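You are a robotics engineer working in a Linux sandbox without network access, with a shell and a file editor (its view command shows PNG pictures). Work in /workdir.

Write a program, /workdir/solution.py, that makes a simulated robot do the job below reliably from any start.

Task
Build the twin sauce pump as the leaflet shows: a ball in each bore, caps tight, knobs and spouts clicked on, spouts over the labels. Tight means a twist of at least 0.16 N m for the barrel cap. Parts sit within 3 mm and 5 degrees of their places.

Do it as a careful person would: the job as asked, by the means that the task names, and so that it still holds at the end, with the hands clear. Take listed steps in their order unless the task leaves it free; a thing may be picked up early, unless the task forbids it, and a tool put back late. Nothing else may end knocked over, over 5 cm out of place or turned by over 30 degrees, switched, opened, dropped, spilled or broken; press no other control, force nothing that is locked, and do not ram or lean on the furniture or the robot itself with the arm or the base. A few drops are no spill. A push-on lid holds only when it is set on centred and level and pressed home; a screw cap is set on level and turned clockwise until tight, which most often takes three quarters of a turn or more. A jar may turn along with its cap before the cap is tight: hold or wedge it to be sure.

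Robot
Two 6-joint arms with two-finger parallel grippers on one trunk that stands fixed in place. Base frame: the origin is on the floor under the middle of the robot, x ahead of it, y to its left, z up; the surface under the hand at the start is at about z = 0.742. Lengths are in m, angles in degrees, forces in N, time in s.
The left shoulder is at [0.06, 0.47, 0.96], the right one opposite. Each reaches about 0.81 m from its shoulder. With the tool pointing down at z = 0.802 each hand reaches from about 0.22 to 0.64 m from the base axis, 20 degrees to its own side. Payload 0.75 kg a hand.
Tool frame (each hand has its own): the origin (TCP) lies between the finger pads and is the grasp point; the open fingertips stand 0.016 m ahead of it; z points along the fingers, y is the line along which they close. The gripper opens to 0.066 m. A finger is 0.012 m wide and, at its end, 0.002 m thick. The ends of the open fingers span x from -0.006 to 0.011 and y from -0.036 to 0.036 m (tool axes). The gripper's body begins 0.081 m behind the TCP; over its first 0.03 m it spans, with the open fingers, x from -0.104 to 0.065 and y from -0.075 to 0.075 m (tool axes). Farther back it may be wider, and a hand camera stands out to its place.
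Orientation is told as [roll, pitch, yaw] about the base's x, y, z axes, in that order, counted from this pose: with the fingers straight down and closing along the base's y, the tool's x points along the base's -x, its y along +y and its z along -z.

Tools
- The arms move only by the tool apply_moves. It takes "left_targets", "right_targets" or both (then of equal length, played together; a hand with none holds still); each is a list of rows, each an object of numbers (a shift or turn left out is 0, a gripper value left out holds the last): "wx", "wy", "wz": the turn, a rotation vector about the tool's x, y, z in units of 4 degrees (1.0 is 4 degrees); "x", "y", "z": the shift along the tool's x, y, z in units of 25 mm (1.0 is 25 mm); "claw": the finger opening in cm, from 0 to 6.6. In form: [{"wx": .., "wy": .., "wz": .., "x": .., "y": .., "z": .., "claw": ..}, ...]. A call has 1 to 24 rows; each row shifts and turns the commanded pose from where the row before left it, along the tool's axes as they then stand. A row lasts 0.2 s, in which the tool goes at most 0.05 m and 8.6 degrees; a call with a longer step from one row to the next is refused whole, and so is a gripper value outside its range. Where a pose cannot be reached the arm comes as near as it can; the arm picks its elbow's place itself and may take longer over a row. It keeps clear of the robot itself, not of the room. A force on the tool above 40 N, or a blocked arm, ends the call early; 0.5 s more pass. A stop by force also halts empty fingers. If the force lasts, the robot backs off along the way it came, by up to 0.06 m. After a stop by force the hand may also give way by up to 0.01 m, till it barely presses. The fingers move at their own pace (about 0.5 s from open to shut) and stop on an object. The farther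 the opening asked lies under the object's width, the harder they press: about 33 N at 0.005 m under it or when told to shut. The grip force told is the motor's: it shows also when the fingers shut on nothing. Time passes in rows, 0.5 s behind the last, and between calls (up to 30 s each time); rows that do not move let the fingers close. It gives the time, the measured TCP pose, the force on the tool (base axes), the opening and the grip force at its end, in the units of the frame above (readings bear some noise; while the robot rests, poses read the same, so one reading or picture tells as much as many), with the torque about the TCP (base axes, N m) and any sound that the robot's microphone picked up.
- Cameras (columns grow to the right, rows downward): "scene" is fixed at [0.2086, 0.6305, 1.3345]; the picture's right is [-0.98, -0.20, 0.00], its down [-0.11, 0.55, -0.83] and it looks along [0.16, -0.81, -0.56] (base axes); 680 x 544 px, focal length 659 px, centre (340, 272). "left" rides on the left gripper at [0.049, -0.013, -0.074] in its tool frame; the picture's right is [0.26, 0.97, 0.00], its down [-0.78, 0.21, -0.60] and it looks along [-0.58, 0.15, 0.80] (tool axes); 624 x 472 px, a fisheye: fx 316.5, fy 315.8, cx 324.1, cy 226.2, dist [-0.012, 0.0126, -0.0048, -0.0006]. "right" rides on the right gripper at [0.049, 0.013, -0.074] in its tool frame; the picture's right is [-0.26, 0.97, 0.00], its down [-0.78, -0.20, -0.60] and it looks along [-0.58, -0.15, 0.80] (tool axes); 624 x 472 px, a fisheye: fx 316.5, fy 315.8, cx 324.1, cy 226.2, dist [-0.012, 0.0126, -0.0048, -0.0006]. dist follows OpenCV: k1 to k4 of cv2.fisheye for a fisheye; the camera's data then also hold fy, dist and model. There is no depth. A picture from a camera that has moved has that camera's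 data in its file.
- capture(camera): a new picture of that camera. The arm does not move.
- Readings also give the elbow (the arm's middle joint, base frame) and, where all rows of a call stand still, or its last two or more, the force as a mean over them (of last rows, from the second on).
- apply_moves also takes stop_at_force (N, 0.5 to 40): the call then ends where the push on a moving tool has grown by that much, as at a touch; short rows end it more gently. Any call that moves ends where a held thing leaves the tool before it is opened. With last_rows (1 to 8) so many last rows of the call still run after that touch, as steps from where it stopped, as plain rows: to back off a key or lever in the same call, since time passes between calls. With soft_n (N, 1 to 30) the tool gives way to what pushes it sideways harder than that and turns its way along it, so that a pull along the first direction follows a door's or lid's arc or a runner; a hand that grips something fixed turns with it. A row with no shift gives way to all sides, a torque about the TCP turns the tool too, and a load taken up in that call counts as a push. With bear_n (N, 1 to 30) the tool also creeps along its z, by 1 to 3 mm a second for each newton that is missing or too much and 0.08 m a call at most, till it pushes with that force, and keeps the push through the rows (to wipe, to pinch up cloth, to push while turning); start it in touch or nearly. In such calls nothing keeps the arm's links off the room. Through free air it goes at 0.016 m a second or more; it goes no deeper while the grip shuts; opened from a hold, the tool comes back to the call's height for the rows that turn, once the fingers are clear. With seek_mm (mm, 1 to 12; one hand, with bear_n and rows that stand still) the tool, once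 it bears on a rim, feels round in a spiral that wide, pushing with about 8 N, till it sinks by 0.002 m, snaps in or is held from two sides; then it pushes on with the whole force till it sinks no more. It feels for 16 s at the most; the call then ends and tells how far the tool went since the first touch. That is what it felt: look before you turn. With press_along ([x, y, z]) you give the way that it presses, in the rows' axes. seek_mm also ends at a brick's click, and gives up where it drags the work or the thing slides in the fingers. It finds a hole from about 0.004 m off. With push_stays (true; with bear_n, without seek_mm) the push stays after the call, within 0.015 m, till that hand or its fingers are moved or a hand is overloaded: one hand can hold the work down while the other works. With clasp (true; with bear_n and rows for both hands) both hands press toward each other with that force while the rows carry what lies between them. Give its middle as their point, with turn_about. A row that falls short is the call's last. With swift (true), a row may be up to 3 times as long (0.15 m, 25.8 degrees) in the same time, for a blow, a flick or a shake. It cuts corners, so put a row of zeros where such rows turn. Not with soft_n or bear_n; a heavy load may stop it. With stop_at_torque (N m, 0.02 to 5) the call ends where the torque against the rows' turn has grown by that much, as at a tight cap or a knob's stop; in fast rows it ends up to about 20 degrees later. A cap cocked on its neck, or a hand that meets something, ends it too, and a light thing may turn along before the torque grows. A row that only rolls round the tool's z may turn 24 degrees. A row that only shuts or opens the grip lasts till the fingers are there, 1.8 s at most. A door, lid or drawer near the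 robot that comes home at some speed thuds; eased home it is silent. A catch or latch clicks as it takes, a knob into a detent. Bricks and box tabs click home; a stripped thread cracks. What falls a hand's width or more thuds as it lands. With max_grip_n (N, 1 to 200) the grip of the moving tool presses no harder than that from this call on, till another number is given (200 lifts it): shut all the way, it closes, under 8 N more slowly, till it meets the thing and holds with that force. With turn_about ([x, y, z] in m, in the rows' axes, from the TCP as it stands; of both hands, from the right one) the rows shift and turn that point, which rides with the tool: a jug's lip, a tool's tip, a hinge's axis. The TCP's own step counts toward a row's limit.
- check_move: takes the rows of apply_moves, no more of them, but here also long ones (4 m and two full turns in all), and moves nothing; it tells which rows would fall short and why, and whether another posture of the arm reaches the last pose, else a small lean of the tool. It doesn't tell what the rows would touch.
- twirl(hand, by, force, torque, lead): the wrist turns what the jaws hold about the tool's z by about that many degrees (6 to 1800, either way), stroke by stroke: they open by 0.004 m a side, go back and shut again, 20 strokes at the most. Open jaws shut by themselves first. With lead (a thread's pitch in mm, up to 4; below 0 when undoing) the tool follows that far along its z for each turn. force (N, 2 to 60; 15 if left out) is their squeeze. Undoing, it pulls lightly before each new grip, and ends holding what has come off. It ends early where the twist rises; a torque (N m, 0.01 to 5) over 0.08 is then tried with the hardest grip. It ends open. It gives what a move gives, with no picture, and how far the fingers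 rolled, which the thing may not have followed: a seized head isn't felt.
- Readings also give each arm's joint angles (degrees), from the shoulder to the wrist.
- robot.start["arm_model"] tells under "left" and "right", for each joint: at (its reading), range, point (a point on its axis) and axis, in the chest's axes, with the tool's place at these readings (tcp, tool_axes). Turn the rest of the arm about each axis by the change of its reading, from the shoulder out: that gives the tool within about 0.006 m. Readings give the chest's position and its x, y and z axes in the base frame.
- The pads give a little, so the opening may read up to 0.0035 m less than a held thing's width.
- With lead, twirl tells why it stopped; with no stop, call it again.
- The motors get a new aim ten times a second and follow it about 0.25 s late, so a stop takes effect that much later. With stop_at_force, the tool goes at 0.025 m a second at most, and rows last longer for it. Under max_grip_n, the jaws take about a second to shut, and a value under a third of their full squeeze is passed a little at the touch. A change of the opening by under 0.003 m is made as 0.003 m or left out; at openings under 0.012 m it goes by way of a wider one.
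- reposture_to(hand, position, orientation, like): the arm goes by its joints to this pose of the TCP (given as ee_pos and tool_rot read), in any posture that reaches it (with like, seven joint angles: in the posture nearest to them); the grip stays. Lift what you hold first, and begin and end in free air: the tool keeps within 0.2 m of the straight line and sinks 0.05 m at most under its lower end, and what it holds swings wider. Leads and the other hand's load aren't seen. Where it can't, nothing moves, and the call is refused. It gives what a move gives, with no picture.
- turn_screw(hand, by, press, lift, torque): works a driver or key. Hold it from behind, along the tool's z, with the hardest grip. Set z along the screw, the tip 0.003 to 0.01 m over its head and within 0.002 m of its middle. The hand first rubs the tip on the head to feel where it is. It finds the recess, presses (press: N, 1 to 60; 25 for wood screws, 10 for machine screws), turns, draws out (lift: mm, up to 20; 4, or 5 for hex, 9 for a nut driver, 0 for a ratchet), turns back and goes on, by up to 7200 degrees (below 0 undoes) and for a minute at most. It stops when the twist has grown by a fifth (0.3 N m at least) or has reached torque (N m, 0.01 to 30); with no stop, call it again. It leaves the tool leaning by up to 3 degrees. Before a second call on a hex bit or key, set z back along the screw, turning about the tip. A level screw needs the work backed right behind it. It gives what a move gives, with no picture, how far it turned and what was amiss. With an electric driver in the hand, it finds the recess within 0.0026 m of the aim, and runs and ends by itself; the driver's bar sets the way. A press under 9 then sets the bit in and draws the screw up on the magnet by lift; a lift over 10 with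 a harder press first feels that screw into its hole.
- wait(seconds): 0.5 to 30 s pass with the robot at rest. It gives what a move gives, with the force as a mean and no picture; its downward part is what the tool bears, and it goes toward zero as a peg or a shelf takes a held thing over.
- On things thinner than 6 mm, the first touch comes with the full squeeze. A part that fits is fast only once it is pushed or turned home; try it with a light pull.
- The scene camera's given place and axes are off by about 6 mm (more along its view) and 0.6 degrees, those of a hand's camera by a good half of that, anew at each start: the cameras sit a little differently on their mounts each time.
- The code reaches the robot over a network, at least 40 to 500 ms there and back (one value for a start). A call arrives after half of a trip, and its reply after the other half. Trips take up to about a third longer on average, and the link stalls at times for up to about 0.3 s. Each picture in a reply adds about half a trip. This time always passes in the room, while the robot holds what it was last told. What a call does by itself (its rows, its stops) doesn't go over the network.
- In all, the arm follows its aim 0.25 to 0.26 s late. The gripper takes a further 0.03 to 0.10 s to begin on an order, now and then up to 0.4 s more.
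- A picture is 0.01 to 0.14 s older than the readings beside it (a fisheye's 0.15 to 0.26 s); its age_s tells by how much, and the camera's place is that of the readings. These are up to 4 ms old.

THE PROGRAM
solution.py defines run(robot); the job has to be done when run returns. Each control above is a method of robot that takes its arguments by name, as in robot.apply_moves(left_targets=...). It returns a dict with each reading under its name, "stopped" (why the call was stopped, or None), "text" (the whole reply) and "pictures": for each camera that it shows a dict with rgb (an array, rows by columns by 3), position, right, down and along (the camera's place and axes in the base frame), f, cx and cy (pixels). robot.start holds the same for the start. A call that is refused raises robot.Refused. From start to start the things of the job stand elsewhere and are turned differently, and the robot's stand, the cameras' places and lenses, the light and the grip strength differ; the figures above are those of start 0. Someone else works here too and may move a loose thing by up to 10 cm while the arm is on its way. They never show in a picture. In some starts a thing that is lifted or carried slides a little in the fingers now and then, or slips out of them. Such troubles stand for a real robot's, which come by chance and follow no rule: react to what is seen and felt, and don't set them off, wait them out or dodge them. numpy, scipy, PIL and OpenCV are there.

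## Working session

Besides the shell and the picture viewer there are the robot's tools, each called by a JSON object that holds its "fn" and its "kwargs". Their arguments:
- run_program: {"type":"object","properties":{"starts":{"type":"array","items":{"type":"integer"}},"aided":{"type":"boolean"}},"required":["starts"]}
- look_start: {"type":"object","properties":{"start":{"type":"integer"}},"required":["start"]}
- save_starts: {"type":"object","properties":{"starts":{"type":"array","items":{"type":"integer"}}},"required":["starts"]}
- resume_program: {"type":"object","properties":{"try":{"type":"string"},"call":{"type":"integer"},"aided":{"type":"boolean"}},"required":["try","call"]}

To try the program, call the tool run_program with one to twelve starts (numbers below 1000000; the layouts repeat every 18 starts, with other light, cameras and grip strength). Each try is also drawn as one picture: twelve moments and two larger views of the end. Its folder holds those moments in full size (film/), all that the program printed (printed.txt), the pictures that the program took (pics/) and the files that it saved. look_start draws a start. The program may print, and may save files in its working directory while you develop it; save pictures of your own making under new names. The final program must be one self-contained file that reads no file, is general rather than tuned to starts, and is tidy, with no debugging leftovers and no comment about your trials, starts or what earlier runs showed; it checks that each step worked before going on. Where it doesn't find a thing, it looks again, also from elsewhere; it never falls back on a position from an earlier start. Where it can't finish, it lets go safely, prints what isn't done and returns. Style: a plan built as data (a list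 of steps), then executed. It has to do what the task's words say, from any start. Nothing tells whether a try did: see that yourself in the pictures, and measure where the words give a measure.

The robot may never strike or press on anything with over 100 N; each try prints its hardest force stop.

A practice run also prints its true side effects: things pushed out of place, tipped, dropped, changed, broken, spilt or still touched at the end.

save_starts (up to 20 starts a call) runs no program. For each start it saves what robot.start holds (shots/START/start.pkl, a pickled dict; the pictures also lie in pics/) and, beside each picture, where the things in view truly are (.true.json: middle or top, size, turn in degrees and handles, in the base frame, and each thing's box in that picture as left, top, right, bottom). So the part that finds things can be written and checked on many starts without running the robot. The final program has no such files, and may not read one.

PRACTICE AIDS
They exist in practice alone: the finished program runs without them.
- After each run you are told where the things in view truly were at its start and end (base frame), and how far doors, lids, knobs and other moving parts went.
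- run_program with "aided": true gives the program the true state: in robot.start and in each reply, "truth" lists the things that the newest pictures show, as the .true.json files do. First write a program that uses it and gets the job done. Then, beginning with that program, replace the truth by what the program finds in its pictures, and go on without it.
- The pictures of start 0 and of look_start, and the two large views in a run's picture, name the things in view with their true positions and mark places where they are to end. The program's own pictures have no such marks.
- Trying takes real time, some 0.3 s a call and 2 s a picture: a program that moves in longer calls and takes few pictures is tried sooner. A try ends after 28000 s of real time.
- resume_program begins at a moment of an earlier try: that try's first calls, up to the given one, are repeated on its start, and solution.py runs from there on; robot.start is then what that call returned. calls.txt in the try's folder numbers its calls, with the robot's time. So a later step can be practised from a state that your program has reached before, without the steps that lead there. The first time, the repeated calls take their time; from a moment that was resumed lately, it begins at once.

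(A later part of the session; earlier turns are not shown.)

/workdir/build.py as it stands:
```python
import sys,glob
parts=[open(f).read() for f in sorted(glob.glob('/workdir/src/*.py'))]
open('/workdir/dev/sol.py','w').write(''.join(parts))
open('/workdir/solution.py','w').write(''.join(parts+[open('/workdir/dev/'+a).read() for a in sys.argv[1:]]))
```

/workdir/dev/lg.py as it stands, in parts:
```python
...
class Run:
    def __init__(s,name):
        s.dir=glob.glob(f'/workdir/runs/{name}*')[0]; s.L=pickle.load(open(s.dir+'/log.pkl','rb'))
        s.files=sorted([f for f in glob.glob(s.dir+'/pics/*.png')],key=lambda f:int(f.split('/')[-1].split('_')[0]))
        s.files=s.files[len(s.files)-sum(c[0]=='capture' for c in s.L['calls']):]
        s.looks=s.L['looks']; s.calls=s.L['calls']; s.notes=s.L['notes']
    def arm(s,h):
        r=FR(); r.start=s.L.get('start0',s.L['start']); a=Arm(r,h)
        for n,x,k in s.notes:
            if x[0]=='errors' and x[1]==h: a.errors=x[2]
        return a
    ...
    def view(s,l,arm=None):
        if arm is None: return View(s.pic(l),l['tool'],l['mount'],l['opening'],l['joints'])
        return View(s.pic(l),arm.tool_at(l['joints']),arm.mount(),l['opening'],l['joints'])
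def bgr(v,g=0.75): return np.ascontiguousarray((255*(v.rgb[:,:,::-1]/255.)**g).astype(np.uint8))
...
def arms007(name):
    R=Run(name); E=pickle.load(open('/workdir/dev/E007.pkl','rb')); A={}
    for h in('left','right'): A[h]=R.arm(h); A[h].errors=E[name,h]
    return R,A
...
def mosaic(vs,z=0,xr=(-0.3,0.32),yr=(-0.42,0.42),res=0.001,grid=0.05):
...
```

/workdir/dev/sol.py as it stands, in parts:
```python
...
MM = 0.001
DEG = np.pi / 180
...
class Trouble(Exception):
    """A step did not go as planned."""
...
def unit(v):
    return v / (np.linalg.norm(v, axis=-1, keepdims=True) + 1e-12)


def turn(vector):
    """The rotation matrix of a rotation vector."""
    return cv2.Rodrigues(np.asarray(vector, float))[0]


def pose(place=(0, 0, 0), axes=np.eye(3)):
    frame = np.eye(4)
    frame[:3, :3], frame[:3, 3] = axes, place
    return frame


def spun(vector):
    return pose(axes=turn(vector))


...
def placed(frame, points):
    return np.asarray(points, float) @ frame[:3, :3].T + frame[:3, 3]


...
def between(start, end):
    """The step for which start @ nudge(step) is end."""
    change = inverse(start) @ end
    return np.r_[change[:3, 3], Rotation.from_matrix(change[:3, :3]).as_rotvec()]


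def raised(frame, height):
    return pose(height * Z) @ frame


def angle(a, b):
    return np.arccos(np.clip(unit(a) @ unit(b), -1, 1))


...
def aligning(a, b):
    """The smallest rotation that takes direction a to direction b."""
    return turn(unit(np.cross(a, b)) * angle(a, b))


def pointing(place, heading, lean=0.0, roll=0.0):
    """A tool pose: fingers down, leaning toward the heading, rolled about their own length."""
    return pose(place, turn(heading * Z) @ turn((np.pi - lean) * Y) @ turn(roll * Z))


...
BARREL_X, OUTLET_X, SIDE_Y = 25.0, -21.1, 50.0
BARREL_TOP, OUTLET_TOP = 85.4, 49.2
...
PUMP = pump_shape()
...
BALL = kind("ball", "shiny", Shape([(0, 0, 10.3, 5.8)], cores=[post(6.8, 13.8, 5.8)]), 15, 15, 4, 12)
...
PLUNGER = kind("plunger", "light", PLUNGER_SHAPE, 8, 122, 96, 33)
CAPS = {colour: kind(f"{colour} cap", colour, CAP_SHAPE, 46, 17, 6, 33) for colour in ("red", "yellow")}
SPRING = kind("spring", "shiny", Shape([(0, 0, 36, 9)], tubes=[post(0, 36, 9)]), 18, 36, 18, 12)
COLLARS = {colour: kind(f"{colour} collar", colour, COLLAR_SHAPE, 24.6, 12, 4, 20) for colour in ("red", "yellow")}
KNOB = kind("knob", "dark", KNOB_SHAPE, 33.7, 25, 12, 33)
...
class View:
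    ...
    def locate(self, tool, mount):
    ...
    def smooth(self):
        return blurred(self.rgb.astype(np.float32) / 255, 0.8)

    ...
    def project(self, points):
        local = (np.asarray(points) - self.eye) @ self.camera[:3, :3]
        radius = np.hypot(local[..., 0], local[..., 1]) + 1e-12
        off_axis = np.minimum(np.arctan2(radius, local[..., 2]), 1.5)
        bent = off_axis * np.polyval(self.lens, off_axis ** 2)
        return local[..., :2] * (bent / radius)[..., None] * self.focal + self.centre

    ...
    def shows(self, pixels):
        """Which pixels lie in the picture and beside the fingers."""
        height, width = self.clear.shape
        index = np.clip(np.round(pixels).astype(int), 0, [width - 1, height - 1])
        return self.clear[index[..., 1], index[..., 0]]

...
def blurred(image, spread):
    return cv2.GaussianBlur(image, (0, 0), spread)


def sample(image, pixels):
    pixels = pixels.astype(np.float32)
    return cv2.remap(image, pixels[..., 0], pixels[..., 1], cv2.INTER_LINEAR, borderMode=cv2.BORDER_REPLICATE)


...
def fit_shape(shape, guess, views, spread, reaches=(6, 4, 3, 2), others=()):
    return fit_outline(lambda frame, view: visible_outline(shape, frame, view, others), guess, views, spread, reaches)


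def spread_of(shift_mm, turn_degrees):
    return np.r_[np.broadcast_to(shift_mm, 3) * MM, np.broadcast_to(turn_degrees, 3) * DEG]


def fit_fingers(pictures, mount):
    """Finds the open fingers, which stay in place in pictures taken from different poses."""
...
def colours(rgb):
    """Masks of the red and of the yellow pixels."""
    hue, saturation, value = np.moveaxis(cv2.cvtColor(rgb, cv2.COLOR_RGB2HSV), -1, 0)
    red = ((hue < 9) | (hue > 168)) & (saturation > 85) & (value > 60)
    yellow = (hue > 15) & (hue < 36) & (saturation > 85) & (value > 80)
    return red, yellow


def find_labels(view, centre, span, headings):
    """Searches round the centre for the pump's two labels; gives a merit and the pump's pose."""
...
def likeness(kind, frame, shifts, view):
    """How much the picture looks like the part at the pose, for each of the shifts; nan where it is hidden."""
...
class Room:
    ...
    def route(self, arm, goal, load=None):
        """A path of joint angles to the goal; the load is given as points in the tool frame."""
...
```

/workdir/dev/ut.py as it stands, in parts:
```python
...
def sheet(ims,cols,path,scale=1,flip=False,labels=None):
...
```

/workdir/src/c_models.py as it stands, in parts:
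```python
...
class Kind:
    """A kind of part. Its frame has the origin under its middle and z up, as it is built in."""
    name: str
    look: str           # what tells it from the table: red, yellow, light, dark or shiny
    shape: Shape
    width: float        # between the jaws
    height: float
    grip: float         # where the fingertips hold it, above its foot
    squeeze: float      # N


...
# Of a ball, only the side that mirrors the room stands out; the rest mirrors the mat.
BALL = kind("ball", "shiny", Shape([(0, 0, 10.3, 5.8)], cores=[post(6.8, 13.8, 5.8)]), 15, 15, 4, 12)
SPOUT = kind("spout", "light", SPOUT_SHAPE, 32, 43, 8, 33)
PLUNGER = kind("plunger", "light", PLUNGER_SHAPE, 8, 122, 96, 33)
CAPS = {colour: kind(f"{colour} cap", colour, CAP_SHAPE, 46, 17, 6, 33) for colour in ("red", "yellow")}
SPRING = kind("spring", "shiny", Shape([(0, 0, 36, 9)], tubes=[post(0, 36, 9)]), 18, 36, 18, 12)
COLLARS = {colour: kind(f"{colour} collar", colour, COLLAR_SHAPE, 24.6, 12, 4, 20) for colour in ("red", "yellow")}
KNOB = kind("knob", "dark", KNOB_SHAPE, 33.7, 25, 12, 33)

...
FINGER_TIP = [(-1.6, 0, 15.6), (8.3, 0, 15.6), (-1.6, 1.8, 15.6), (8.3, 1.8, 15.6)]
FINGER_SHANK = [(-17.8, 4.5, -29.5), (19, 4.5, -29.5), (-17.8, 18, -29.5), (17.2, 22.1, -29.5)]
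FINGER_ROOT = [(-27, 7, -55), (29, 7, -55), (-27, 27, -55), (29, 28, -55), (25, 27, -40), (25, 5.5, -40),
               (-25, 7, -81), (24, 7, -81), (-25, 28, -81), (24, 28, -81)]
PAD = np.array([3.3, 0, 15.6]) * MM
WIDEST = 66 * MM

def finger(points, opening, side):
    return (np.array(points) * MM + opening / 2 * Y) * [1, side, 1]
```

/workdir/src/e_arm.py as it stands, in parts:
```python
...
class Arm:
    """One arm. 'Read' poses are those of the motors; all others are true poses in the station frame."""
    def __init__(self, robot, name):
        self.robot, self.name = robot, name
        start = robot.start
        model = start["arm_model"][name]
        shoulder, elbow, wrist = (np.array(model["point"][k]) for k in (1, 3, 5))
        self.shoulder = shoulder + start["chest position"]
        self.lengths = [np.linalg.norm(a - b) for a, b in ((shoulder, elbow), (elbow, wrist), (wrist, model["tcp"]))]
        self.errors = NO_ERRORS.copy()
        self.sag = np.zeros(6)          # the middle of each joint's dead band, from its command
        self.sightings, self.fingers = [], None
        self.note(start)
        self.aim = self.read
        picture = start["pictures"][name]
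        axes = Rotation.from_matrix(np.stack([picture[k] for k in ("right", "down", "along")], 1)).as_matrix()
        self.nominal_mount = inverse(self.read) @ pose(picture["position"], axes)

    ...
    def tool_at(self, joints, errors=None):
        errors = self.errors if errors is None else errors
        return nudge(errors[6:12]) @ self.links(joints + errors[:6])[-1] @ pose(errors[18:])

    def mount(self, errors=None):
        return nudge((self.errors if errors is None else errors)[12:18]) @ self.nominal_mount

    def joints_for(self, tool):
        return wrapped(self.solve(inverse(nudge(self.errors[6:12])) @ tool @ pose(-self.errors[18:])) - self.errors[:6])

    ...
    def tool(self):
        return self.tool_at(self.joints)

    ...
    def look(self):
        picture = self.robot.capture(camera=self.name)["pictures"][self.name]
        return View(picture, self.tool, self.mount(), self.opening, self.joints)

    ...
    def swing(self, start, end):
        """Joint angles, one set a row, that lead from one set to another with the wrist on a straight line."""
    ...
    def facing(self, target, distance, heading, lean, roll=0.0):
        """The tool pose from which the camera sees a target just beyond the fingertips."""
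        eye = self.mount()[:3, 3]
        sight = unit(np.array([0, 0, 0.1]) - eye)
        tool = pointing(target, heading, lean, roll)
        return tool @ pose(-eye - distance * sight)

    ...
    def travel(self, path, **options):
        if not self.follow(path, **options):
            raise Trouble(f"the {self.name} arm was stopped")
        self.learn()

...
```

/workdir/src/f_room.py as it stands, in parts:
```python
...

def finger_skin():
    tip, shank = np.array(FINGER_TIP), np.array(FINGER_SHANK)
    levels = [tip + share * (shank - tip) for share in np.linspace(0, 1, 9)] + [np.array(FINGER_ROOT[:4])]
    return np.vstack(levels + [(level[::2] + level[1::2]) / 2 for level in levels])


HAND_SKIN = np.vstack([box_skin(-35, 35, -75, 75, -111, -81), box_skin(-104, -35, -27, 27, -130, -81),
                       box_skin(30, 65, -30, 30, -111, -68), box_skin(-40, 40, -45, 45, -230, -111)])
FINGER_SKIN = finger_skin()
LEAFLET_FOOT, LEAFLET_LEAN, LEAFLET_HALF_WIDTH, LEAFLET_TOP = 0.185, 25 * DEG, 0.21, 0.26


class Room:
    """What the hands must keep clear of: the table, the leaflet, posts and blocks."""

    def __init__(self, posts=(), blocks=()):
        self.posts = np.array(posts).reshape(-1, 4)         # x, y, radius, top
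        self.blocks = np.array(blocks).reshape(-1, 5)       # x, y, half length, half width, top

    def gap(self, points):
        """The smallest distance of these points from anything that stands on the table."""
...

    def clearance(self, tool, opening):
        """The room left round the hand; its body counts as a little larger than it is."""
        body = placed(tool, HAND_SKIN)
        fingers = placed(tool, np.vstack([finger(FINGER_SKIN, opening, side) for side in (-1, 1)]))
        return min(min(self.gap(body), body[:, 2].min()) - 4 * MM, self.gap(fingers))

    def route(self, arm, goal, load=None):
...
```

```bash
cd /workdir && python3 - <<'E'
p='src/c_models.py'; s=open(p).read()
s=s.replace('''    grip: float         # where the fingertips hold it, above its foot''','''    grip: float         # where the pads hold it, above its foot''')
s=s.replace('15, 15, 4, 12)','15, 15, 7.5, 15)').replace('32, 43, 8, 33)','32, 43, 9, 200)').replace('8, 122, 96, 33)','8, 122, 100, 200)')
s=s.replace('46, 17, 6, 33)','46, 17, 8, 200)').replace('18, 36, 18, 12)','18, 36, 22, 12)').replace('24.6, 12, 4, 20)','24.6, 12, 6.5, 20)').replace('33.7, 25, 12, 33)','33.7, 25, 14, 200)')
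s=s.replace('''WIDEST = 66 * MM''','''HOLD = PAD - 3.5 * MM * Z
WIDEST = 66 * MM''')
open(p,'w').write(s)
p='src/f_room.py'; s=open(p).read()
a=s.index('def finger_skin'); b=s.index('HAND_SKIN =')
s=s[:a]+'''def finger_skin():
    tip, shank = np.array(FINGER_TIP), np.array(FINGER_SHANK)
    levels = [tip + share * (shank - tip) for share in np.linspace(0, 1, 9)] + [np.array(FINGER_ROOT[:4])]
    return np.vstack([level[::2] + share * (level[1::2] - level[::2]) for level in levels for share in np.linspace(0, 1, 5)])


'''+s[b:]
s=s.replace('''    def clearance(self, tool, opening):
        """The room left round the hand; its body counts as a little larger than it is."""
        body = placed(tool, HAND_SKIN)
        fingers = placed(tool, np.vstack([finger(FINGER_SKIN, opening, side) for side in (-1, 1)]))
        return min(min(self.gap(body), body[:, 2].min()) - 4 * MM, self.gap(fingers))
''','''    def clearance(self, tool, opening):
        """The room left round the hand; its body counts as a little larger than it is."""
        body = placed(tool, HAND_SKIN)
        return min(min(self.gap(body), body[:, 2].min()) - 4 * MM, self.gap(fingers_at(tool, opening)))
''')
s=s.replace('''class Room:''','''def fingers_at(tool, opening):
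    return placed(tool, np.vstack([finger(FINGER_SKIN, opening, side) for side in (-1, 1)]))


class Room:''')
open(p,'w').write(s)
E
cat > src/g_grips.py <<'E'


# ---------------------------------------------------------------------------------------------
# Choosing how to hold a part
# ---------------------------------------------------------------------------------------------

HEADINGS = np.arange(0, 360, 15) * DEG
LEANS = np.array([0, 10, -10, 18, -18, 26, -26, 33, -33, 40, 46]) * DEG
LOOK_HEIGHT = 45 * MM       # above its grip the hand looks at a part before it takes it


@dataclass(eq=False)
class Part:
    kind: Kind
    pose: np.ndarray
    built: bool = False

    @property
    def place(self):
        return placed(self.pose, self.kind.grip * Z)

    @property
    def tilt(self):
        return angle(self.pose[:3, 2], Z)


@dataclass
class Transfer:
    """A way to take a part and to bring it to a pose."""
    cost: float
    arm: Arm
    part: Part
    grip: np.ndarray        # the tool's pose in the part's frame
    goal: np.ndarray


def grip_on(kind, heading, lean):
    return pointing(kind.grip * Z, heading, lean) @ pose(-HOLD)


def gape(kind, room_beside=6 * MM):
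    return min(kind.width + 2 * room_beside, WIDEST)


def effort(arm, room, kind, tool, rise):
    """How awkward it is to hold a part at a tool pose and to rise from it; inf where that can't be done."""
    slack = min(arm.slack(tool), arm.slack(raised(tool, rise)))
    if slack < 0 or fingers_at(tool, kind.width)[:, 2].min() < 0.8 * MM:
        return np.inf
    clearance = room.clearance(tool, gape(kind))
    if clearance < 1 * MM:
        return np.inf
    rolls = np.abs(arm.joints_for(tool)[[3, 5]])
    return (max(0, 12 - clearance / MM) / 6) ** 2 + (max(0, 14 - slack / DEG) / 12) ** 2 + rolls @ [0.3, 0.1]


def grip_fits(kind, grip):
    """Whether the fingers stay clear of the rest of the part."""
    return Room(kind.shape.posts(pose()), leaflet=None).clearance(grip, kind.width + 7 * MM) > 2.5 * MM


def best_transfer(arm, room, part, goal, rise, strokes=(0,)):
    """The easiest way for an arm to bring an upright part to the goal, or None.

    There it has to rise by the given height, and to turn the part by each of the strokes.
    """
    kind, best = part.kind, None
    for lean in LEANS:
        strain = (abs(lean) / (22 * DEG)) ** 2
        if best and strain >= best.cost:
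            break
        grips = [grip_on(kind, heading, lean) for heading in HEADINGS]
        taking = np.array([effort(arm, room, kind, part.pose @ grip, LOOK_HEIGHT) for grip in grips])
        if taking.min() == np.inf:
            continue
        setting = np.array([effort(arm, room, kind, goal @ grip, rise) for grip in grips])
        for stroke in strokes:
            setting += [np.inf if arm.slack(goal @ spun(stroke * Z) @ grip) < 0 else 0 for grip in grips]
        if kind is SPOUT:
            taking += [0 if grip_fits(kind, grip) else np.inf for grip in grips]
            first = second = (taking + setting).argmin()
        else:
            first, second = taking.argmin(), setting.argmin()
        cost = strain + taking[first] + setting[second]
        if cost < (best.cost if best else np.inf):
            best = Transfer(cost, arm, part, grips[first], goal @ spun((HEADINGS[second] - HEADINGS[first]) * Z))
    return best
E
python3 - <<'E'
p='/workdir/src/f_room.py'; s=open(p).read()
a=s.index('    def __init__(self, posts'); b=s.index('    def clearance(')
s=s[:a]+'''    def __init__(self, posts=(), blocks=(), leaflet=None):
        self.posts = np.array(posts).reshape(-1, 4)         # x, y, radius, top
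        self.blocks = np.array(blocks).reshape(-1, 5)       # x, y, half length, half width, top
        self.leaflet = leaflet                              # the least and the greatest y that it covers

    def gap(self, points):
        """The smallest distance of these points from anything that stands on the table."""
        x, y, z = points.T[:, :, None]
        posts = self.posts[self.posts[:, 3] > z.min() - 0.03].T
        blocks = self.blocks.T
        sideways = np.hstack([np.hypot(x - posts[0], y - posts[1]) - posts[2],
                              np.maximum(np.abs(x - blocks[0]) - blocks[2], np.abs(y - blocks[1]) - blocks[3])])
        least = np.maximum(sideways, z - np.r_[posts[3], blocks[4]]).min(initial=1)
        if self.leaflet is None:
            return least
        before = (LEAFLET_FOOT - x) * np.cos(LEAFLET_LEAN) + z * np.sin(LEAFLET_LEAN)
        return min(least, np.max([before, self.leaflet[0] - y, y - self.leaflet[1], z - LEAFLET_TOP], axis=0).min())

'''+s[b:]
s=s.replace('LEAFLET_FOOT, LEAFLET_LEAN, LEAFLET_HALF_WIDTH, LEAFLET_TOP = 0.185, 25 * DEG, 0.21, 0.26','LEAFLET_FOOT, LEAFLET_LEAN, LEAFLET_WIDTH, LEAFLET_TOP = 0.185, 25 * DEG, 0.42, 0.26')
open(p,'w').write(s)
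E
python3 build.py && cd dev && cat > t24.py <<'E'
from lg import *
ims=[]
for n in('007_start0','007_start5','007_start9'):
    R,A=arms007(n)
    vs=[R.view(l,A[l['hand']]) for l in R.looks if l['tag'] in('cal','survey')]
    ims.append(mosaic(vs,xr=(-0.33,0.36),yr=(-0.42,0.42),res=0.0016))
    if n=='007_start0':
        w=[bgr(v) for v in vs]; ut.sheet(w[:14],5,'../tmp/b.png',scale=0.5,flip=True)
cv2.imwrite('../tmp/a.png',np.hstack(ims))
E
python3 t24.py
```

```text
(no output)
```

View /workdir/tmp/b.png

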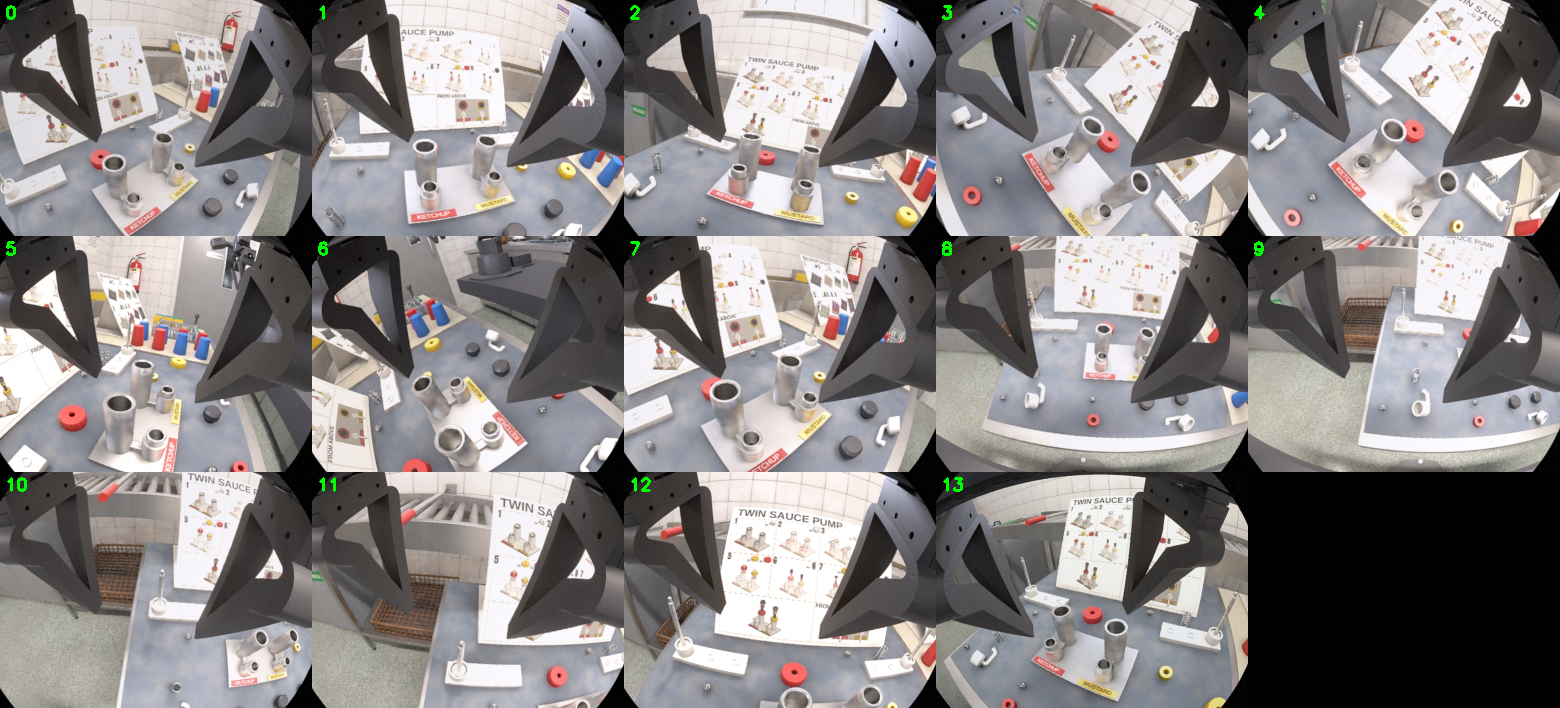

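```bash
cd /workdir/dev && cat > t25.py <<'E'
from lg import *
from scipy.optimize import minimize
def corners(p):
    x,y,w,lean,L,yaw,z=p; up=np.array([np.sin(lean*DEG),0,np.cos(lean*DEG)])*L
    c=np.array([[0,-w/2,0],[0,w/2,0],[0,w/2,0]+up,[0,-w/2,0]+up])@turn(yaw*DEG*Z).T+[x,y,z]; return c*MM
ims=[]
for n,y0 in(('007_start0',0),('007_start5',0),('007_start9',44)):
    R,A=arms007(n)
    vs=[R.view(l,A[l['hand']]) for l in R.looks if l['tag'] in('cal','survey')]
    best=None
    for sg,tries in((6,[(190,y,417,le,L,0,0) for y in(y0-25,y0,y0+25) for le,L in((15,290),(28,290))]),(2.5,None),(1,None)):
        G=[blurred(v.smooth.min(2),sg) for v in vs]
        def f(p):
            c=corners(p); m=c.mean(0); tot=0
            P,T=(np.vstack(k) for k in zip(*[(np.linspace(c[i],c[(i+1)%4],30)[1:-1],np.tile(unit(m-(c[i]+c[(i+1)%4])/2),(28,1))) for i in range(4)]))
            for v,g in zip(vs,G):
                a,b=v.project(P),v.project(P+T*MM); d=unit(b-a)*max(sg,1.5)
                tot+=(np.clip(sample(g,(a+d)[None])[0]-sample(g,(a-d)[None])[0],-.15,.15)*v.shows(a)).sum()
            return -tot
        rs=[minimize(f,p,method='Nelder-Mead',options=dict(initial_simplex=np.vstack([p,p+np.diag([2,3,3,1,4,.5,1])*sg]),maxfev=350)) for p in map(np.array,tries or [best])]
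        best=min(rs,key=lambda r:r.fun).x
    print(n,best)
    for v in (vs[2],vs[13],vs[5]):
        im=bgr(v); c=corners(best)
        for i in range(4):
            for q in v.project(np.linspace(c[i],c[(i+1)%4],25)): cv2.circle(im,tuple(int(round(k)) for k in q),1,(0,0,255),-1)
        ims.append(im)
ut.sheet(ims,3,'../tmp/a.png',scale=0.7,flip=True)
E
time python3 t25.py
```

```text
007_start0 [193.89  -0.13 418.96  28.99 276.04  -0.16   2.23]
007_start5 [193.01  -0.88 418.61  29.67 275.43  -0.     5.86]
007_start9 [189.63  44.25 419.63  29.53 254.53  -0.39   2.  ]
real	0m21.130s
user	0m21.042s
sys	0m0.218s
```

View /workdir/tmp/a.png

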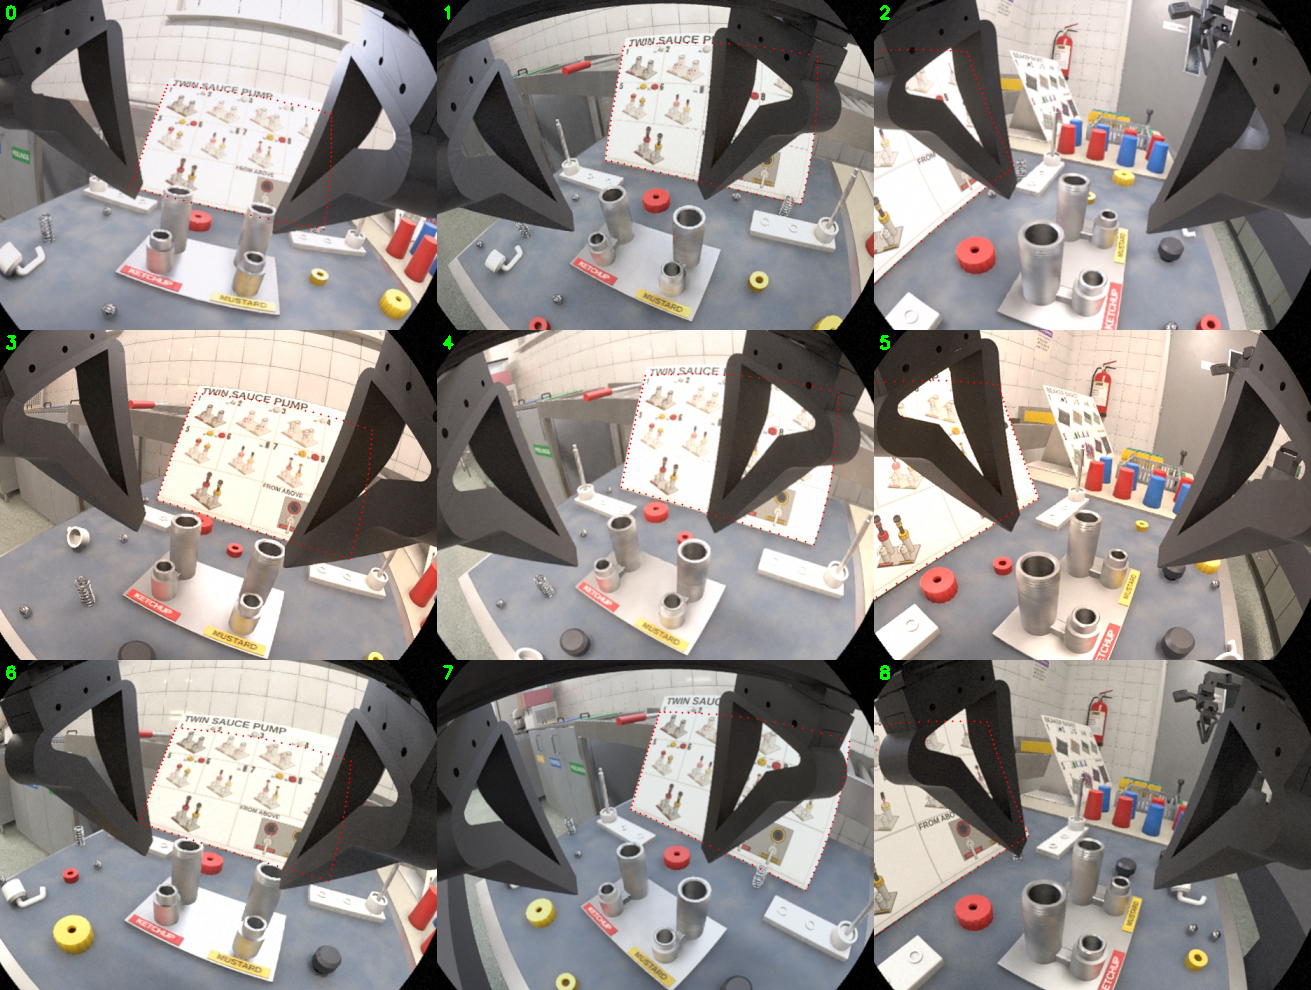

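```bash
cd /workdir && sed -i 's/= 0.185, 25 \* DEG, 0.42, 0.26/= 0.187, 30 * DEG, 0.42, 0.262/' src/f_room.py && cat > src/h_station.py <<'E'


# ---------------------------------------------------------------------------------------------
# The station as the robot knows it
# ---------------------------------------------------------------------------------------------

HOLDER_X, HOLDER_Y, STAND_TOP, HOLDER_TOP = 120 * MM, 245 * MM, 12 * MM, 33 * MM
FIXED_POSTS = [post for side in (-1, 1) for post in (
    (BARREL_X * MM, side * SIDE_Y * MM, 18 * MM, BARREL_TOP * MM),
    (OUTLET_X * MM, side * SIDE_Y * MM, 15.5 * MM, 35 * MM),
    (OUTLET_X * MM, side * SIDE_Y * MM, 12.5 * MM, OUTLET_TOP * MM),
    (HOLDER_X, side * HOLDER_Y, 19 * MM, HOLDER_TOP))]
# The pump's plate, the two stands, and the next station's things.
FIXED_BLOCKS = [(0, 0, 0.055, 0.09, 0.006), (0.122, 0.195, 0.023, 0.073, STAND_TOP), (0.122, -0.195, 0.023, 0.073, STAND_TOP),
                (0, -0.6, 0.4, 0.26, 0.08)]
# Poses of the left hand (the right one mirrors them). Lookouts: x, y in the base frame, heading,
# lean. Pump views: heading from the line of the arm, lean, roll, distance. Survey: x, y on the mat.
LOOKOUTS = [(0.30, 0.13, -10, 10), (0.36, 0.10, -35, 18), (0.28, 0.04, 0, 25), (0.38, 0.22, -50, 15)]
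PUMP_VIEWS = [(0, 20, 0, 0.28), (25, 25, 0, 0.26), (55, 30, 0, 0.26), (30, 20, -60, 0.24), (0, 15, -80, 0.24),
              (0, 45, 0, 0.30), (-35, 30, 0, 0.24), (-10, 20, 70, 0.24), (0, 5, 0, 0.22)]
SURVEY = [(-0.14, 0.08), (-0.14, 0.24), (0.02, 0.26), (0.17, 0.25), (0.17, 0.08)]


class Station:
    """The two arms, the parts and the free room between them."""

    def __init__(self, robot):
        self.arms = [Arm(robot, name) for name in ("left", "right")]
        self.parts, self.views = [], []
        self.leaflet = (-0.3, 0.3)
        self.working = None

    def room(self, *without):
        posts = [post for part in self.parts if part not in without for post in part.kind.shape.posts(part.pose)]
        if not self.parts:
            posts = [(HOLDER_X, side * HOLDER_Y, 10 * MM, STAND_TOP + PLUNGER.height) for side in (-1, 1)]
        return Room(FIXED_POSTS + posts, FIXED_BLOCKS, self.leaflet)

    def park(self, arm):
        rest = pointing(arm.base * [1, 1, 0] + [0.21, -arm.side * 0.05, 0.28], 0)
        if len(arm.sightings):
            arm.travel(self.room().route(arm, rest))
        else:
            arm.travel(arm.swing(arm.joints, arm.joints_for(rest)))

    def go(self, arm, goal, held=None):
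        """Moves a hand through free air, with the other one out of its way."""
        if self.working not in (None, arm):
            self.park(self.working)
        self.working = arm
        load = placed(arm.load, held.kind.shape.skin) if held else None
        arm.travel(self.room(held).route(arm, goal, load), rest=3)

    def vantage(self, arm, target, distance, heading, lean=0.0, roll=0.0):
        """A free pose that looks at the target, leaning as little more as needed; or None."""
        room = self.room()
        for more in np.arange(0, 45, 5) * DEG:
            goal = arm.facing(target, distance, heading, lean + more, roll)
            if arm.slack(goal) > 2 * DEG and room.clearance(goal, arm.opening) > 0.02 and placed(goal, PAD)[2] > 0.04:
                return goal
        return None

    def sight_pump(self, arm, view, guess, spread):
        view.locate(arm.tool_at(view.joints), arm.mount())
        fit = fit_shape(PUMP, guess, [view], spread, (10, 8, 6, 4, 3, 2, 2))
        if fit.match < 0.72 or fit.count < 280:
            return False
        arm.sightings.append((view.joints, view.camera, fit))
        arm.calibrate()
        return True

    def find_pump(self, arm):
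        """Finds the hand's fingers and then the pump, from lookouts high above the table."""
        views = []
        for x, y, heading, lean in LOOKOUTS:
            goal = pointing([x, arm.side * y, 0.27], arm.side * heading * DEG, lean * DEG)
            arm.travel(arm.swing(arm.joints, arm.joints_for(goal)), rest=3)
            views.append(arm.look())
            if len(views) < 2:
                continue
            arm.fingers = fit_fingers([arm.first_picture] + [view.picture for view in views], arm.nominal_mount)
            arm.errors[12:18] = between(arm.fingers.pose, pose())
            found = []
            for view in views:
                view.locate(view.tool, arm.mount())
                found.append((*find_labels(view, np.array([0.4, 0, 0.005]), 0.22, np.arange(-14, 15, 2) * DEG), view))
            for merit, guess, view in sorted(found, key=lambda entry: -entry[0]):
                if arm.fingers.match > 0.6 and merit > 0.2 and self.sight_pump(arm, view, guess, spread_of(20, 6)):
                    return
        raise Trouble(f"the {arm.name} camera does not find the pump")

    def calibrate(self, arm):
        """Looks at the pump from many sides, and then over the arm's half of the mat."""
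        self.find_pump(arm)
        self.working, views = arm, []
        middle = 30 * MM * Z
        wishes = [(middle, distance, arm.heading(middle) + arm.side * heading * DEG, lean * DEG, arm.side * roll * DEG)
                  for heading, lean, roll, distance in PUMP_VIEWS]
        wishes += [(np.array([x, arm.side * y, 0]), 0.33, -arm.side * 10 * DEG) for x, y in SURVEY]
        for wish in wishes:
            goal = self.vantage(arm, *wish)
            if goal is None:
                continue
            self.go(arm, goal)
            views.append(arm.look())
            guess = pose()
            if len(arm.sightings) < 4:
                merit, found = find_labels(views[-1], np.array([-0.047, 0, 0.005]), 0.05, np.arange(-8, 9, 2) * DEG)
                guess = found if merit > 0.3 else guess
            self.sight_pump(arm, views[-1], guess, spread_of(12, 4))
        if len(arm.sightings) < 5:
            raise Trouble(f"the {arm.name} camera does not see the pump well enough")
        for view in views:
            view.locate(arm.tool_at(view.joints), arm.mount())
        self.views += views
        self.park(arm)
        self.working = None
E
python3 - <<'E'
p='/workdir/src/e_arm.py'; s=open(p).read()
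s=s.replace('''        self.robot, self.name = robot, name
''','''        self.robot, self.name, self.side = robot, name, 1 if name == "left" else -1
''')
s=s.replace('''        picture = start["pictures"][name]
''','''        self.load = None                # the pose of the held part in the tool frame
        self.first_picture = picture = start["pictures"][name]
''')
open(p,'w').write(s)
E
cat > dev/hook.py <<'E'

# ======================= dev only =======================
import pickle, time, base64, zlib
np.set_printoptions(precision=2, suppress=True, linewidth=200)
LOG=dict(calls=[],looks=[],notes=[],snaps=[],first=0)
SNAP=None
class Rec:
    def __init__(s,r):
        s.r=r; s.start=r.start; s.Refused=r.Refused; s.shots=0; s.truth=r.start.get('truth')
        if SNAP:
            s.snap=pickle.loads(zlib.decompress(base64.b64decode(SNAP))); s.start=s.snap['start']; LOG['first']=s.snap['call']
        LOG['start']={**s.start,'pictures':{h:{k:v for k,v in p.items() if k!='rgb'} for h,p in s.start['pictures'].items()}}
        LOG['start0']=LOG['start']; LOG['pictures0']=None if SNAP else s.start['pictures']
    def __getattr__(s,n):
        f=getattr(s.r,n)
        def g(**kw):
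            out=f(**kw)
            d={k:v for k,v in out.items() if k!='pictures'}
            if out.get('truth'): s.truth=out['truth']
            if n=='capture':
                s.shots+=1; d['cam']={k:v for k,v in out['pictures'][kw['camera']].items() if k!='rgb'}; d['shot']=s.shots
            LOG['calls'].append((n,kw,d)); return out
        return g
TAG=['']
_look=Arm.look
def _logged(self):
    v=_look(self)
    LOG['looks'].append(dict(tag=TAG[0],hand=self.name,call=LOG['first']+len(LOG['calls']),shot=self.robot.shots,joints=self.joints.copy(),tool=v.tool.copy(),mount=self.mount(),opening=self.opening,cam=LOG['calls'][-1][2]['cam'],
        load=None if self.load is None else self.load.copy(),truth=LOG['calls'][-1][2].get('truth')))
    v.shot=self.robot.shots
    return v
Arm.look=_logged
def note(*a,**k): LOG['notes'].append((LOG['first']+len(LOG['calls']),a,k))
def save(): pickle.dump(LOG,open('log.pkl','wb'))
KINDS_={k.name:k for k in [BALL,SPOUT,PLUNGER,SPRING,KNOB,*CAPS.values(),*COLLARS.values()]}
ARMKEYS=('errors','sag','aim','read','joints','opening','load')
def snap(st,label,**extra):
    import copy
    d=dict(label=label,call=LOG['first']+len(LOG['calls']),start=LOG['start'],extra=copy.deepcopy(extra),leaflet=st.leaflet,working=st.arms.index(st.working) if st.working else None,
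        arms=[{k:copy.deepcopy(getattr(a,k)) for k in ARMKEYS} for a in st.arms],
        parts=[{**copy.deepcopy({k:v for k,v in vars(p).items() if k!='kind'}),'kind':p.kind.name} for p in st.parts])
    LOG['snaps'].append(d)
def restore(st,d):
    for a,s in zip(st.arms,d['arms']): vars(a).update(s); a.sightings=[None]*9
    st.leaflet=d['leaflet']; st.working=None if d['working'] is None else st.arms[d['working']]
    st.parts=[Part(**{**p,'kind':KINDS_[p['kind']]}) for p in d['parts']]
    return d['extra']
def origin_of(T):
    pl=np.array([t['centre'] for t in T if t['name']=='plunger']); m=pl.mean(0)
    if len(pl)<2: m=pl[0]-[0,0.245*np.sign(pl[0][1]),0]
    return np.array([m[0]-0.12,m[1],0.742])
def run(robot):
    robot=Rec(robot)
    try: work(robot)
    finally: save()
E
cat > build.py <<'E'
import sys,glob,pickle,base64,zlib
parts=[open(f).read() for f in sorted(glob.glob('/workdir/src/*.py'))]
open('/workdir/dev/sol.py','w').write(''.join(parts))
extra=[]
for a in sys.argv[1:]:
    if '@' in a:
        run,label=a.split('@'); L=pickle.load(open(glob.glob(f'/workdir/runs/{run}*/log.pkl')[0],'rb'))
        d=[s for s in L['snaps'] if str(s['label'])==label][-1]; print('resume',glob.glob(f'/workdir/runs/{run}*')[0].split('/')[-1],'call',d['call'])
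        extra.append('SNAP=%r\n'%base64.b64encode(zlib.compress(pickle.dumps(d))).decode())
    else: extra.append(open('/workdir/dev/'+a).read())
open('/workdir/solution.py','w').write(''.join(parts+extra))
E
cat > dev/x3.py <<'E'

def truth_parts(st,T,O):
    names={'valve ball':BALL,'plunger':PLUNGER,'return spring':SPRING,'plunger knob':KNOB,'spout':SPOUT}
    for t in T:
        c=np.array(t['centre'])-O; k=names.get(t['name'])
        if k is None:
            votes=[]
            for v in st.views:
                px=v.project(c+[0.009,0,t['size'][2]/2])
                if v.shows(px): r,y=colours(v.rgb); votes.append(int(r[int(px[1]),int(px[0])])-int(y[int(px[1]),int(px[0])]))
            k=(CAPS if 'cap' in t['name'] else COLLARS)['red' if sum(votes)>0 else 'yellow']
        if k is SPOUT:
            best=None
            for s in(-1,1):
                for yaw in np.arange(0,360,20)*DEG:
                    R=turn(yaw*Z)@aligning(np.array([-0.1,s*0.77,-0.63]),Z); F=pose(c-R@np.array([-15,0,21.6])*MM,R)
                    vs=sorted(st.views,key=lambda v:np.linalg.norm(v.eye-c)+(not v.shows(v.project(c))))[:4]
                    m=np.nanmean([likeness(k,F,np.zeros((1,3)),v)[0] for v in vs])
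                    if best is None or m>best[0]: best=(m,F,vs)
            f=fit_shape(k.shape,best[1],best[2],spread_of(4,10),(8,6,4,3,2,2)); print('spout',best[0],f.match); st.parts.append(Part(k,f.pose))
        else: st.parts.append(Part(k,pose(np.r_[c[:2],t['foot_top_z'][0]-0.742])))
def work(robot):
    st=Station(robot); TAG[0]='cal'
    st.park(st.arms[1])
    for a in st.arms: st.calibrate(a); note('errors',a.name,a.errors.copy()); print(len(a.sightings),a.calibrate())
    T={(t['name'],tuple(np.round(t['centre'],2))):t for L in [robot.start['truth']]+[l['truth'] for l in LOG['looks']] for t in L}
    O=origin_of(robot.start['truth']); truth_parts(st,list(T.values()),O); st.leaflet=(-0.21,0.255)
    print(len(st.parts),[p.kind.name for p in st.parts]); snap(st,'ready',O=O)
E
python3 build.py hook.py x3.py && python3 -c "import solution"
```

```text
(no output)
```

{"fn": "run_program", "kwargs": {"starts": [0,5,3], "aided": true}}

```text
start 0: the program ran to its end; ended at 133 s after 65 calls; force stops 0; side effects: none; picture: runs/010_start0/film.png
truly, at the start (base frame, m): valve ball middle [0.321, 0.178, 0.749], turned -19.0 degrees; valve ball middle [0.617, -0.178, 0.749], turned 89.0 degrees; plunger middle [0.57, 0.155, 0.815], turned 90.0 degrees; return spring middle [0.398, 0.113, 0.76], turned 58.0 degrees; portion collar middle [0.298, -0.031, 0.748], turned 19.0 degrees; valve ball middle [0.508, 0.088, 0.749], turned 154.0 degrees; valve ball middle [0.343, -0.026, 0.749], turned 22.0 degrees; plunger middle [0.57, -0.335, 0.815], turned 90.0 degrees; return spring middle [0.609, -0.267, 0.76], turned 130.0 degrees; portion collar middle [0.47, -0.239, 0.748], turned 120.0 degrees; barrel cap middle [0.561, -0.053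, 0.75], turned 80.0 degrees; plunger knob middle [0.338, -0.14, 0.754], turned -64.0 degrees; spout middle [0.339, 0.094, 0.754], turned -85.0 degrees; barrel cap middle [0.415, -0.348, 0.75], turned -5.0 degrees; plunger knob middle [0.348, -0.232, 0.754], turned 13.0 degrees; spout middle [0.293, -0.215, 0.754], turned 5.0 degrees
truly, at the end (base frame, m): valve ball middle [0.617, -0.178, 0.749], turned 89.0 degrees; plunger middle [0.57, 0.155, 0.815], turned 90.0 degrees; return spring middle [0.398, 0.113, 0.76], turned 58.0 degrees; portion collar middle [0.298, -0.031, 0.748], turned 19.0 degrees; valve ball middle [0.508, 0.088, 0.749], turned 154.0 degrees; valve ball middle [0.343, -0.026, 0.749], turned 22.0 degrees; plunger middle [0.57, -0.335, 0.815], turned 90.0 degrees; return spring middle [0.609, -0.267, 0.76], turned 130.0 degrees; portion collar middle [0.47, -0.239, 0.748], turned 120.0 degrees; barrel cap middle [0.561, -0.053, 0.75], turned 80.0 degrees; plunger knob middle [0.338, -0.14, 0.754], turned -64.0 degrees; spout middle [0.339, 0.094, 0.754], turned -85.0 degrees; barrel cap middle [0.415, -0.348, 0.75], turned -5.0 degrees; plunger knob middle [0.348, -0.232, 0.754], turned 13.0 degrees; spout middle [0.293, -0.215, 0.754], turned 5.0 degrees; juice beaker middle [0.335, -0.458, 0.778], turned 90.0 degrees
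11 [2.46 1.81 1.34 3.85 2.21 1.66 1.3  1.48 1.17 3.41 1.81]
11 [1.09 0.73 0.78 0.81 1.55 1.   2.18 0.58 2.77 3.07 2.05]
spout 0.8074026099165538 0.7883495145631068
spout 0.6547350228552391 0.8143525741029641
16 ['ball', 'ball', 'plunger', 'spring', 'red collar', 'ball', 'ball', 'plunger', 'spring', 'yellow collar', 'red cap', 'knob', 'spout', 'yellow cap', 'knob', 'spout']

start 5: the program ran to its end; ended at 154 s after 65 calls; force stops 0; side effects: none; picture: runs/010_start5/film.png
truly, at the start (base frame, m): valve ball middle [0.668, 0.284, 0.749], turned 135.0 degrees; valve ball middle [0.342, 0.221, 0.749], turned 5.0 degrees; plunger middle [0.62, 0.305, 0.815], turned 90.0 degrees; return spring middle [0.413, 0.178, 0.76], turned -53.0 degrees; portion collar middle [0.61, 0.063, 0.748], turned 45.0 degrees; valve ball middle [0.533, 0.223, 0.749], turned 157.0 degrees; valve ball middle [0.328, -0.046, 0.749], turned -49.0 degrees; plunger middle [0.62, -0.185, 0.815], turned 90.0 degrees; return spring middle [0.368, -0.251, 0.759], turned 170.0 degrees; portion collar middle [0.469, -0.164, 0.748], turned -108.0 degrees; barrel cap middle [0.647, 0.142, 0.75], turned -178.0 degrees; plunger knob middle [0.4, -0.047, 0.754], turned -22.0 degrees; spout middle [0.317, 0.088, 0.753], turned 175.0 degrees; barrel cap middle [0.338, -0.101, 0.75], turned -2.0 degrees; plunger knob middle [0.385, 0.081, 0.754], turned 174.0 degrees; spout middle [0.486, 0.287, 0.754], turned -1.0 degrees
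truly, at the end (base frame, m): valve ball middle [0.668, 0.284, 0.749], turned 135.0 degrees; valve ball middle [0.342, 0.221, 0.749], turned 5.0 degrees; plunger middle [0.62, 0.305, 0.815], turned 90.0 degrees; return spring middle [0.413, 0.178, 0.76], turned -53.0 degrees; portion collar middle [0.61, 0.063, 0.748], turned 45.0 degrees; valve ball middle [0.533, 0.223, 0.749], turned 157.0 degrees; valve ball middle [0.328, -0.046, 0.749], turned -49.0 degrees; plunger middle [0.62, -0.185, 0.815], turned 90.0 degrees; return spring middle [0.368, -0.251, 0.759], turned 170.0 degrees; portion collar middle [0.469, -0.164, 0.748], turned -108.0 degrees; barrel cap middle [0.647, 0.142, 0.75], turned -178.0 degrees; plunger knob middle [0.4, -0.047, 0.754], turned -22.0 degrees; spout middle [0.317, 0.088, 0.753], turned 175.0 degrees; barrel cap middle [0.338, -0.101, 0.75], turned -2.0 degrees; plunger knob middle [0.385, 0.081, 0.754], turned 174.0 degrees; spout middle [0.486, 0.287, 0.754], turned -1.0 degrees
11 [2.51 1.34 2.33 1.75 1.25 0.95 3.26 1.52 2.27 2.19 1.16]
11 [2.79 1.48 0.58 3.98 1.22 1.81 2.31 1.15 0.95 3.49 2.84]
spout 0.5713780169738034 0.7521079258010118
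spout 0.6662548198114062 0.6855753646677472
16 ['ball', 'ball', 'plunger', 'spring', 'red collar', 'ball', 'ball', 'plunger', 'spring', 'yellow collar', 'red cap', 'knob', 'spout', 'yellow cap', 'knob', 'spout']

start 3: the program ran to its end; ended at 128 s after 65 calls; force stops 0; side effects: none; picture: runs/010_start3/film.png
truly, at the start (base frame, m): valve ball middle [0.433, 0.171, 0.749], turned 63.0 degrees; valve ball middle [0.306, 0.162, 0.749], turned -72.0 degrees; plunger middle [0.47, 0.255, 0.815], turned 90.0 degrees; return spring middle [0.222, 0.183, 0.76], turned -100.0 degrees; portion collar middle [0.242, 0.088, 0.748], turned -112.0 degrees; valve ball middle [0.53, -0.168, 0.749], turned -169.0 degrees; valve ball middle [0.461, -0.281, 0.749], turned 142.0 degrees; plunger middle [0.47, -0.235, 0.815], turned 90.0 degrees; return spring middle [0.398, -0.186, 0.76], turned -71.0 degrees; portion collar middle [0.257, -0.229, 0.748], turned 145.0 degrees; barrel cap middle [0.471, 0.057, 0.75], turned -103.0 degrees; plunger knob middle [0.346, -0.144, 0.754], turned -134.0 degrees; spout middle [0.479, -0.043, 0.754], turned -85.0 degrees; barrel cap middle [0.223, 0.028, 0.75], turned 75.0 degrees; plunger knob middle [0.27, -0.142, 0.754], turned 175.0 degrees; spout middle [0.377, -0.267, 0.754], turned 84.0 degrees
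truly, at the end (base frame, m): valve ball middle [0.433, 0.171, 0.749], turned 63.0 degrees; valve ball middle [0.306, 0.162, 0.749], turned -72.0 degrees; plunger middle [0.47, 0.255, 0.815], turned 90.0 degrees; return spring middle [0.222, 0.183, 0.76], turned -100.0 degrees; portion collar middle [0.242, 0.088, 0.748], turned -112.0 degrees; valve ball middle [0.53, -0.168, 0.749], turned -169.0 degrees; valve ball middle [0.461, -0.281, 0.749], turned 142.0 degrees; plunger middle [0.47, -0.235, 0.815], turned 90.0 degrees; return spring middle [0.398, -0.186, 0.76], turned -71.0 degrees; portion collar middle [0.257, -0.229, 0.748], turned 145.0 degrees; barrel cap middle [0.471, 0.057, 0.75], turned -103.0 degrees; plunger knob middle [0.346, -0.144, 0.754], turned -134.0 degrees; spout middle [0.479, -0.043, 0.754], turned -85.0 degrees; barrel cap middle [0.223, 0.028, 0.75], turned 75.0 degrees; plunger knob middle [0.27, -0.142, 0.754], turned 175.0 degrees; spout middle [0.377, -0.267, 0.754], turned 84.0 degrees
10 [1.61 1.46 1.27 1.33 1.63 2.28 1.42 2.39 2.77 1.1 ]
11 [1.06 1.54 1.48 1.88 1.9  1.65 2.11 2.   1.94 3.72 1.4 ]
spout 0.6897750094142515 0.6820276497695853
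spout 0.5243154043975682 0.6892561983471074
16 ['ball', 'ball', 'plunger', 'spring', 'red collar', 'ball', 'ball', 'plunger', 'spring', 'yellow collar', 'red cap', 'knob', 'spout', 'yellow cap', 'knob', 'spout']
```

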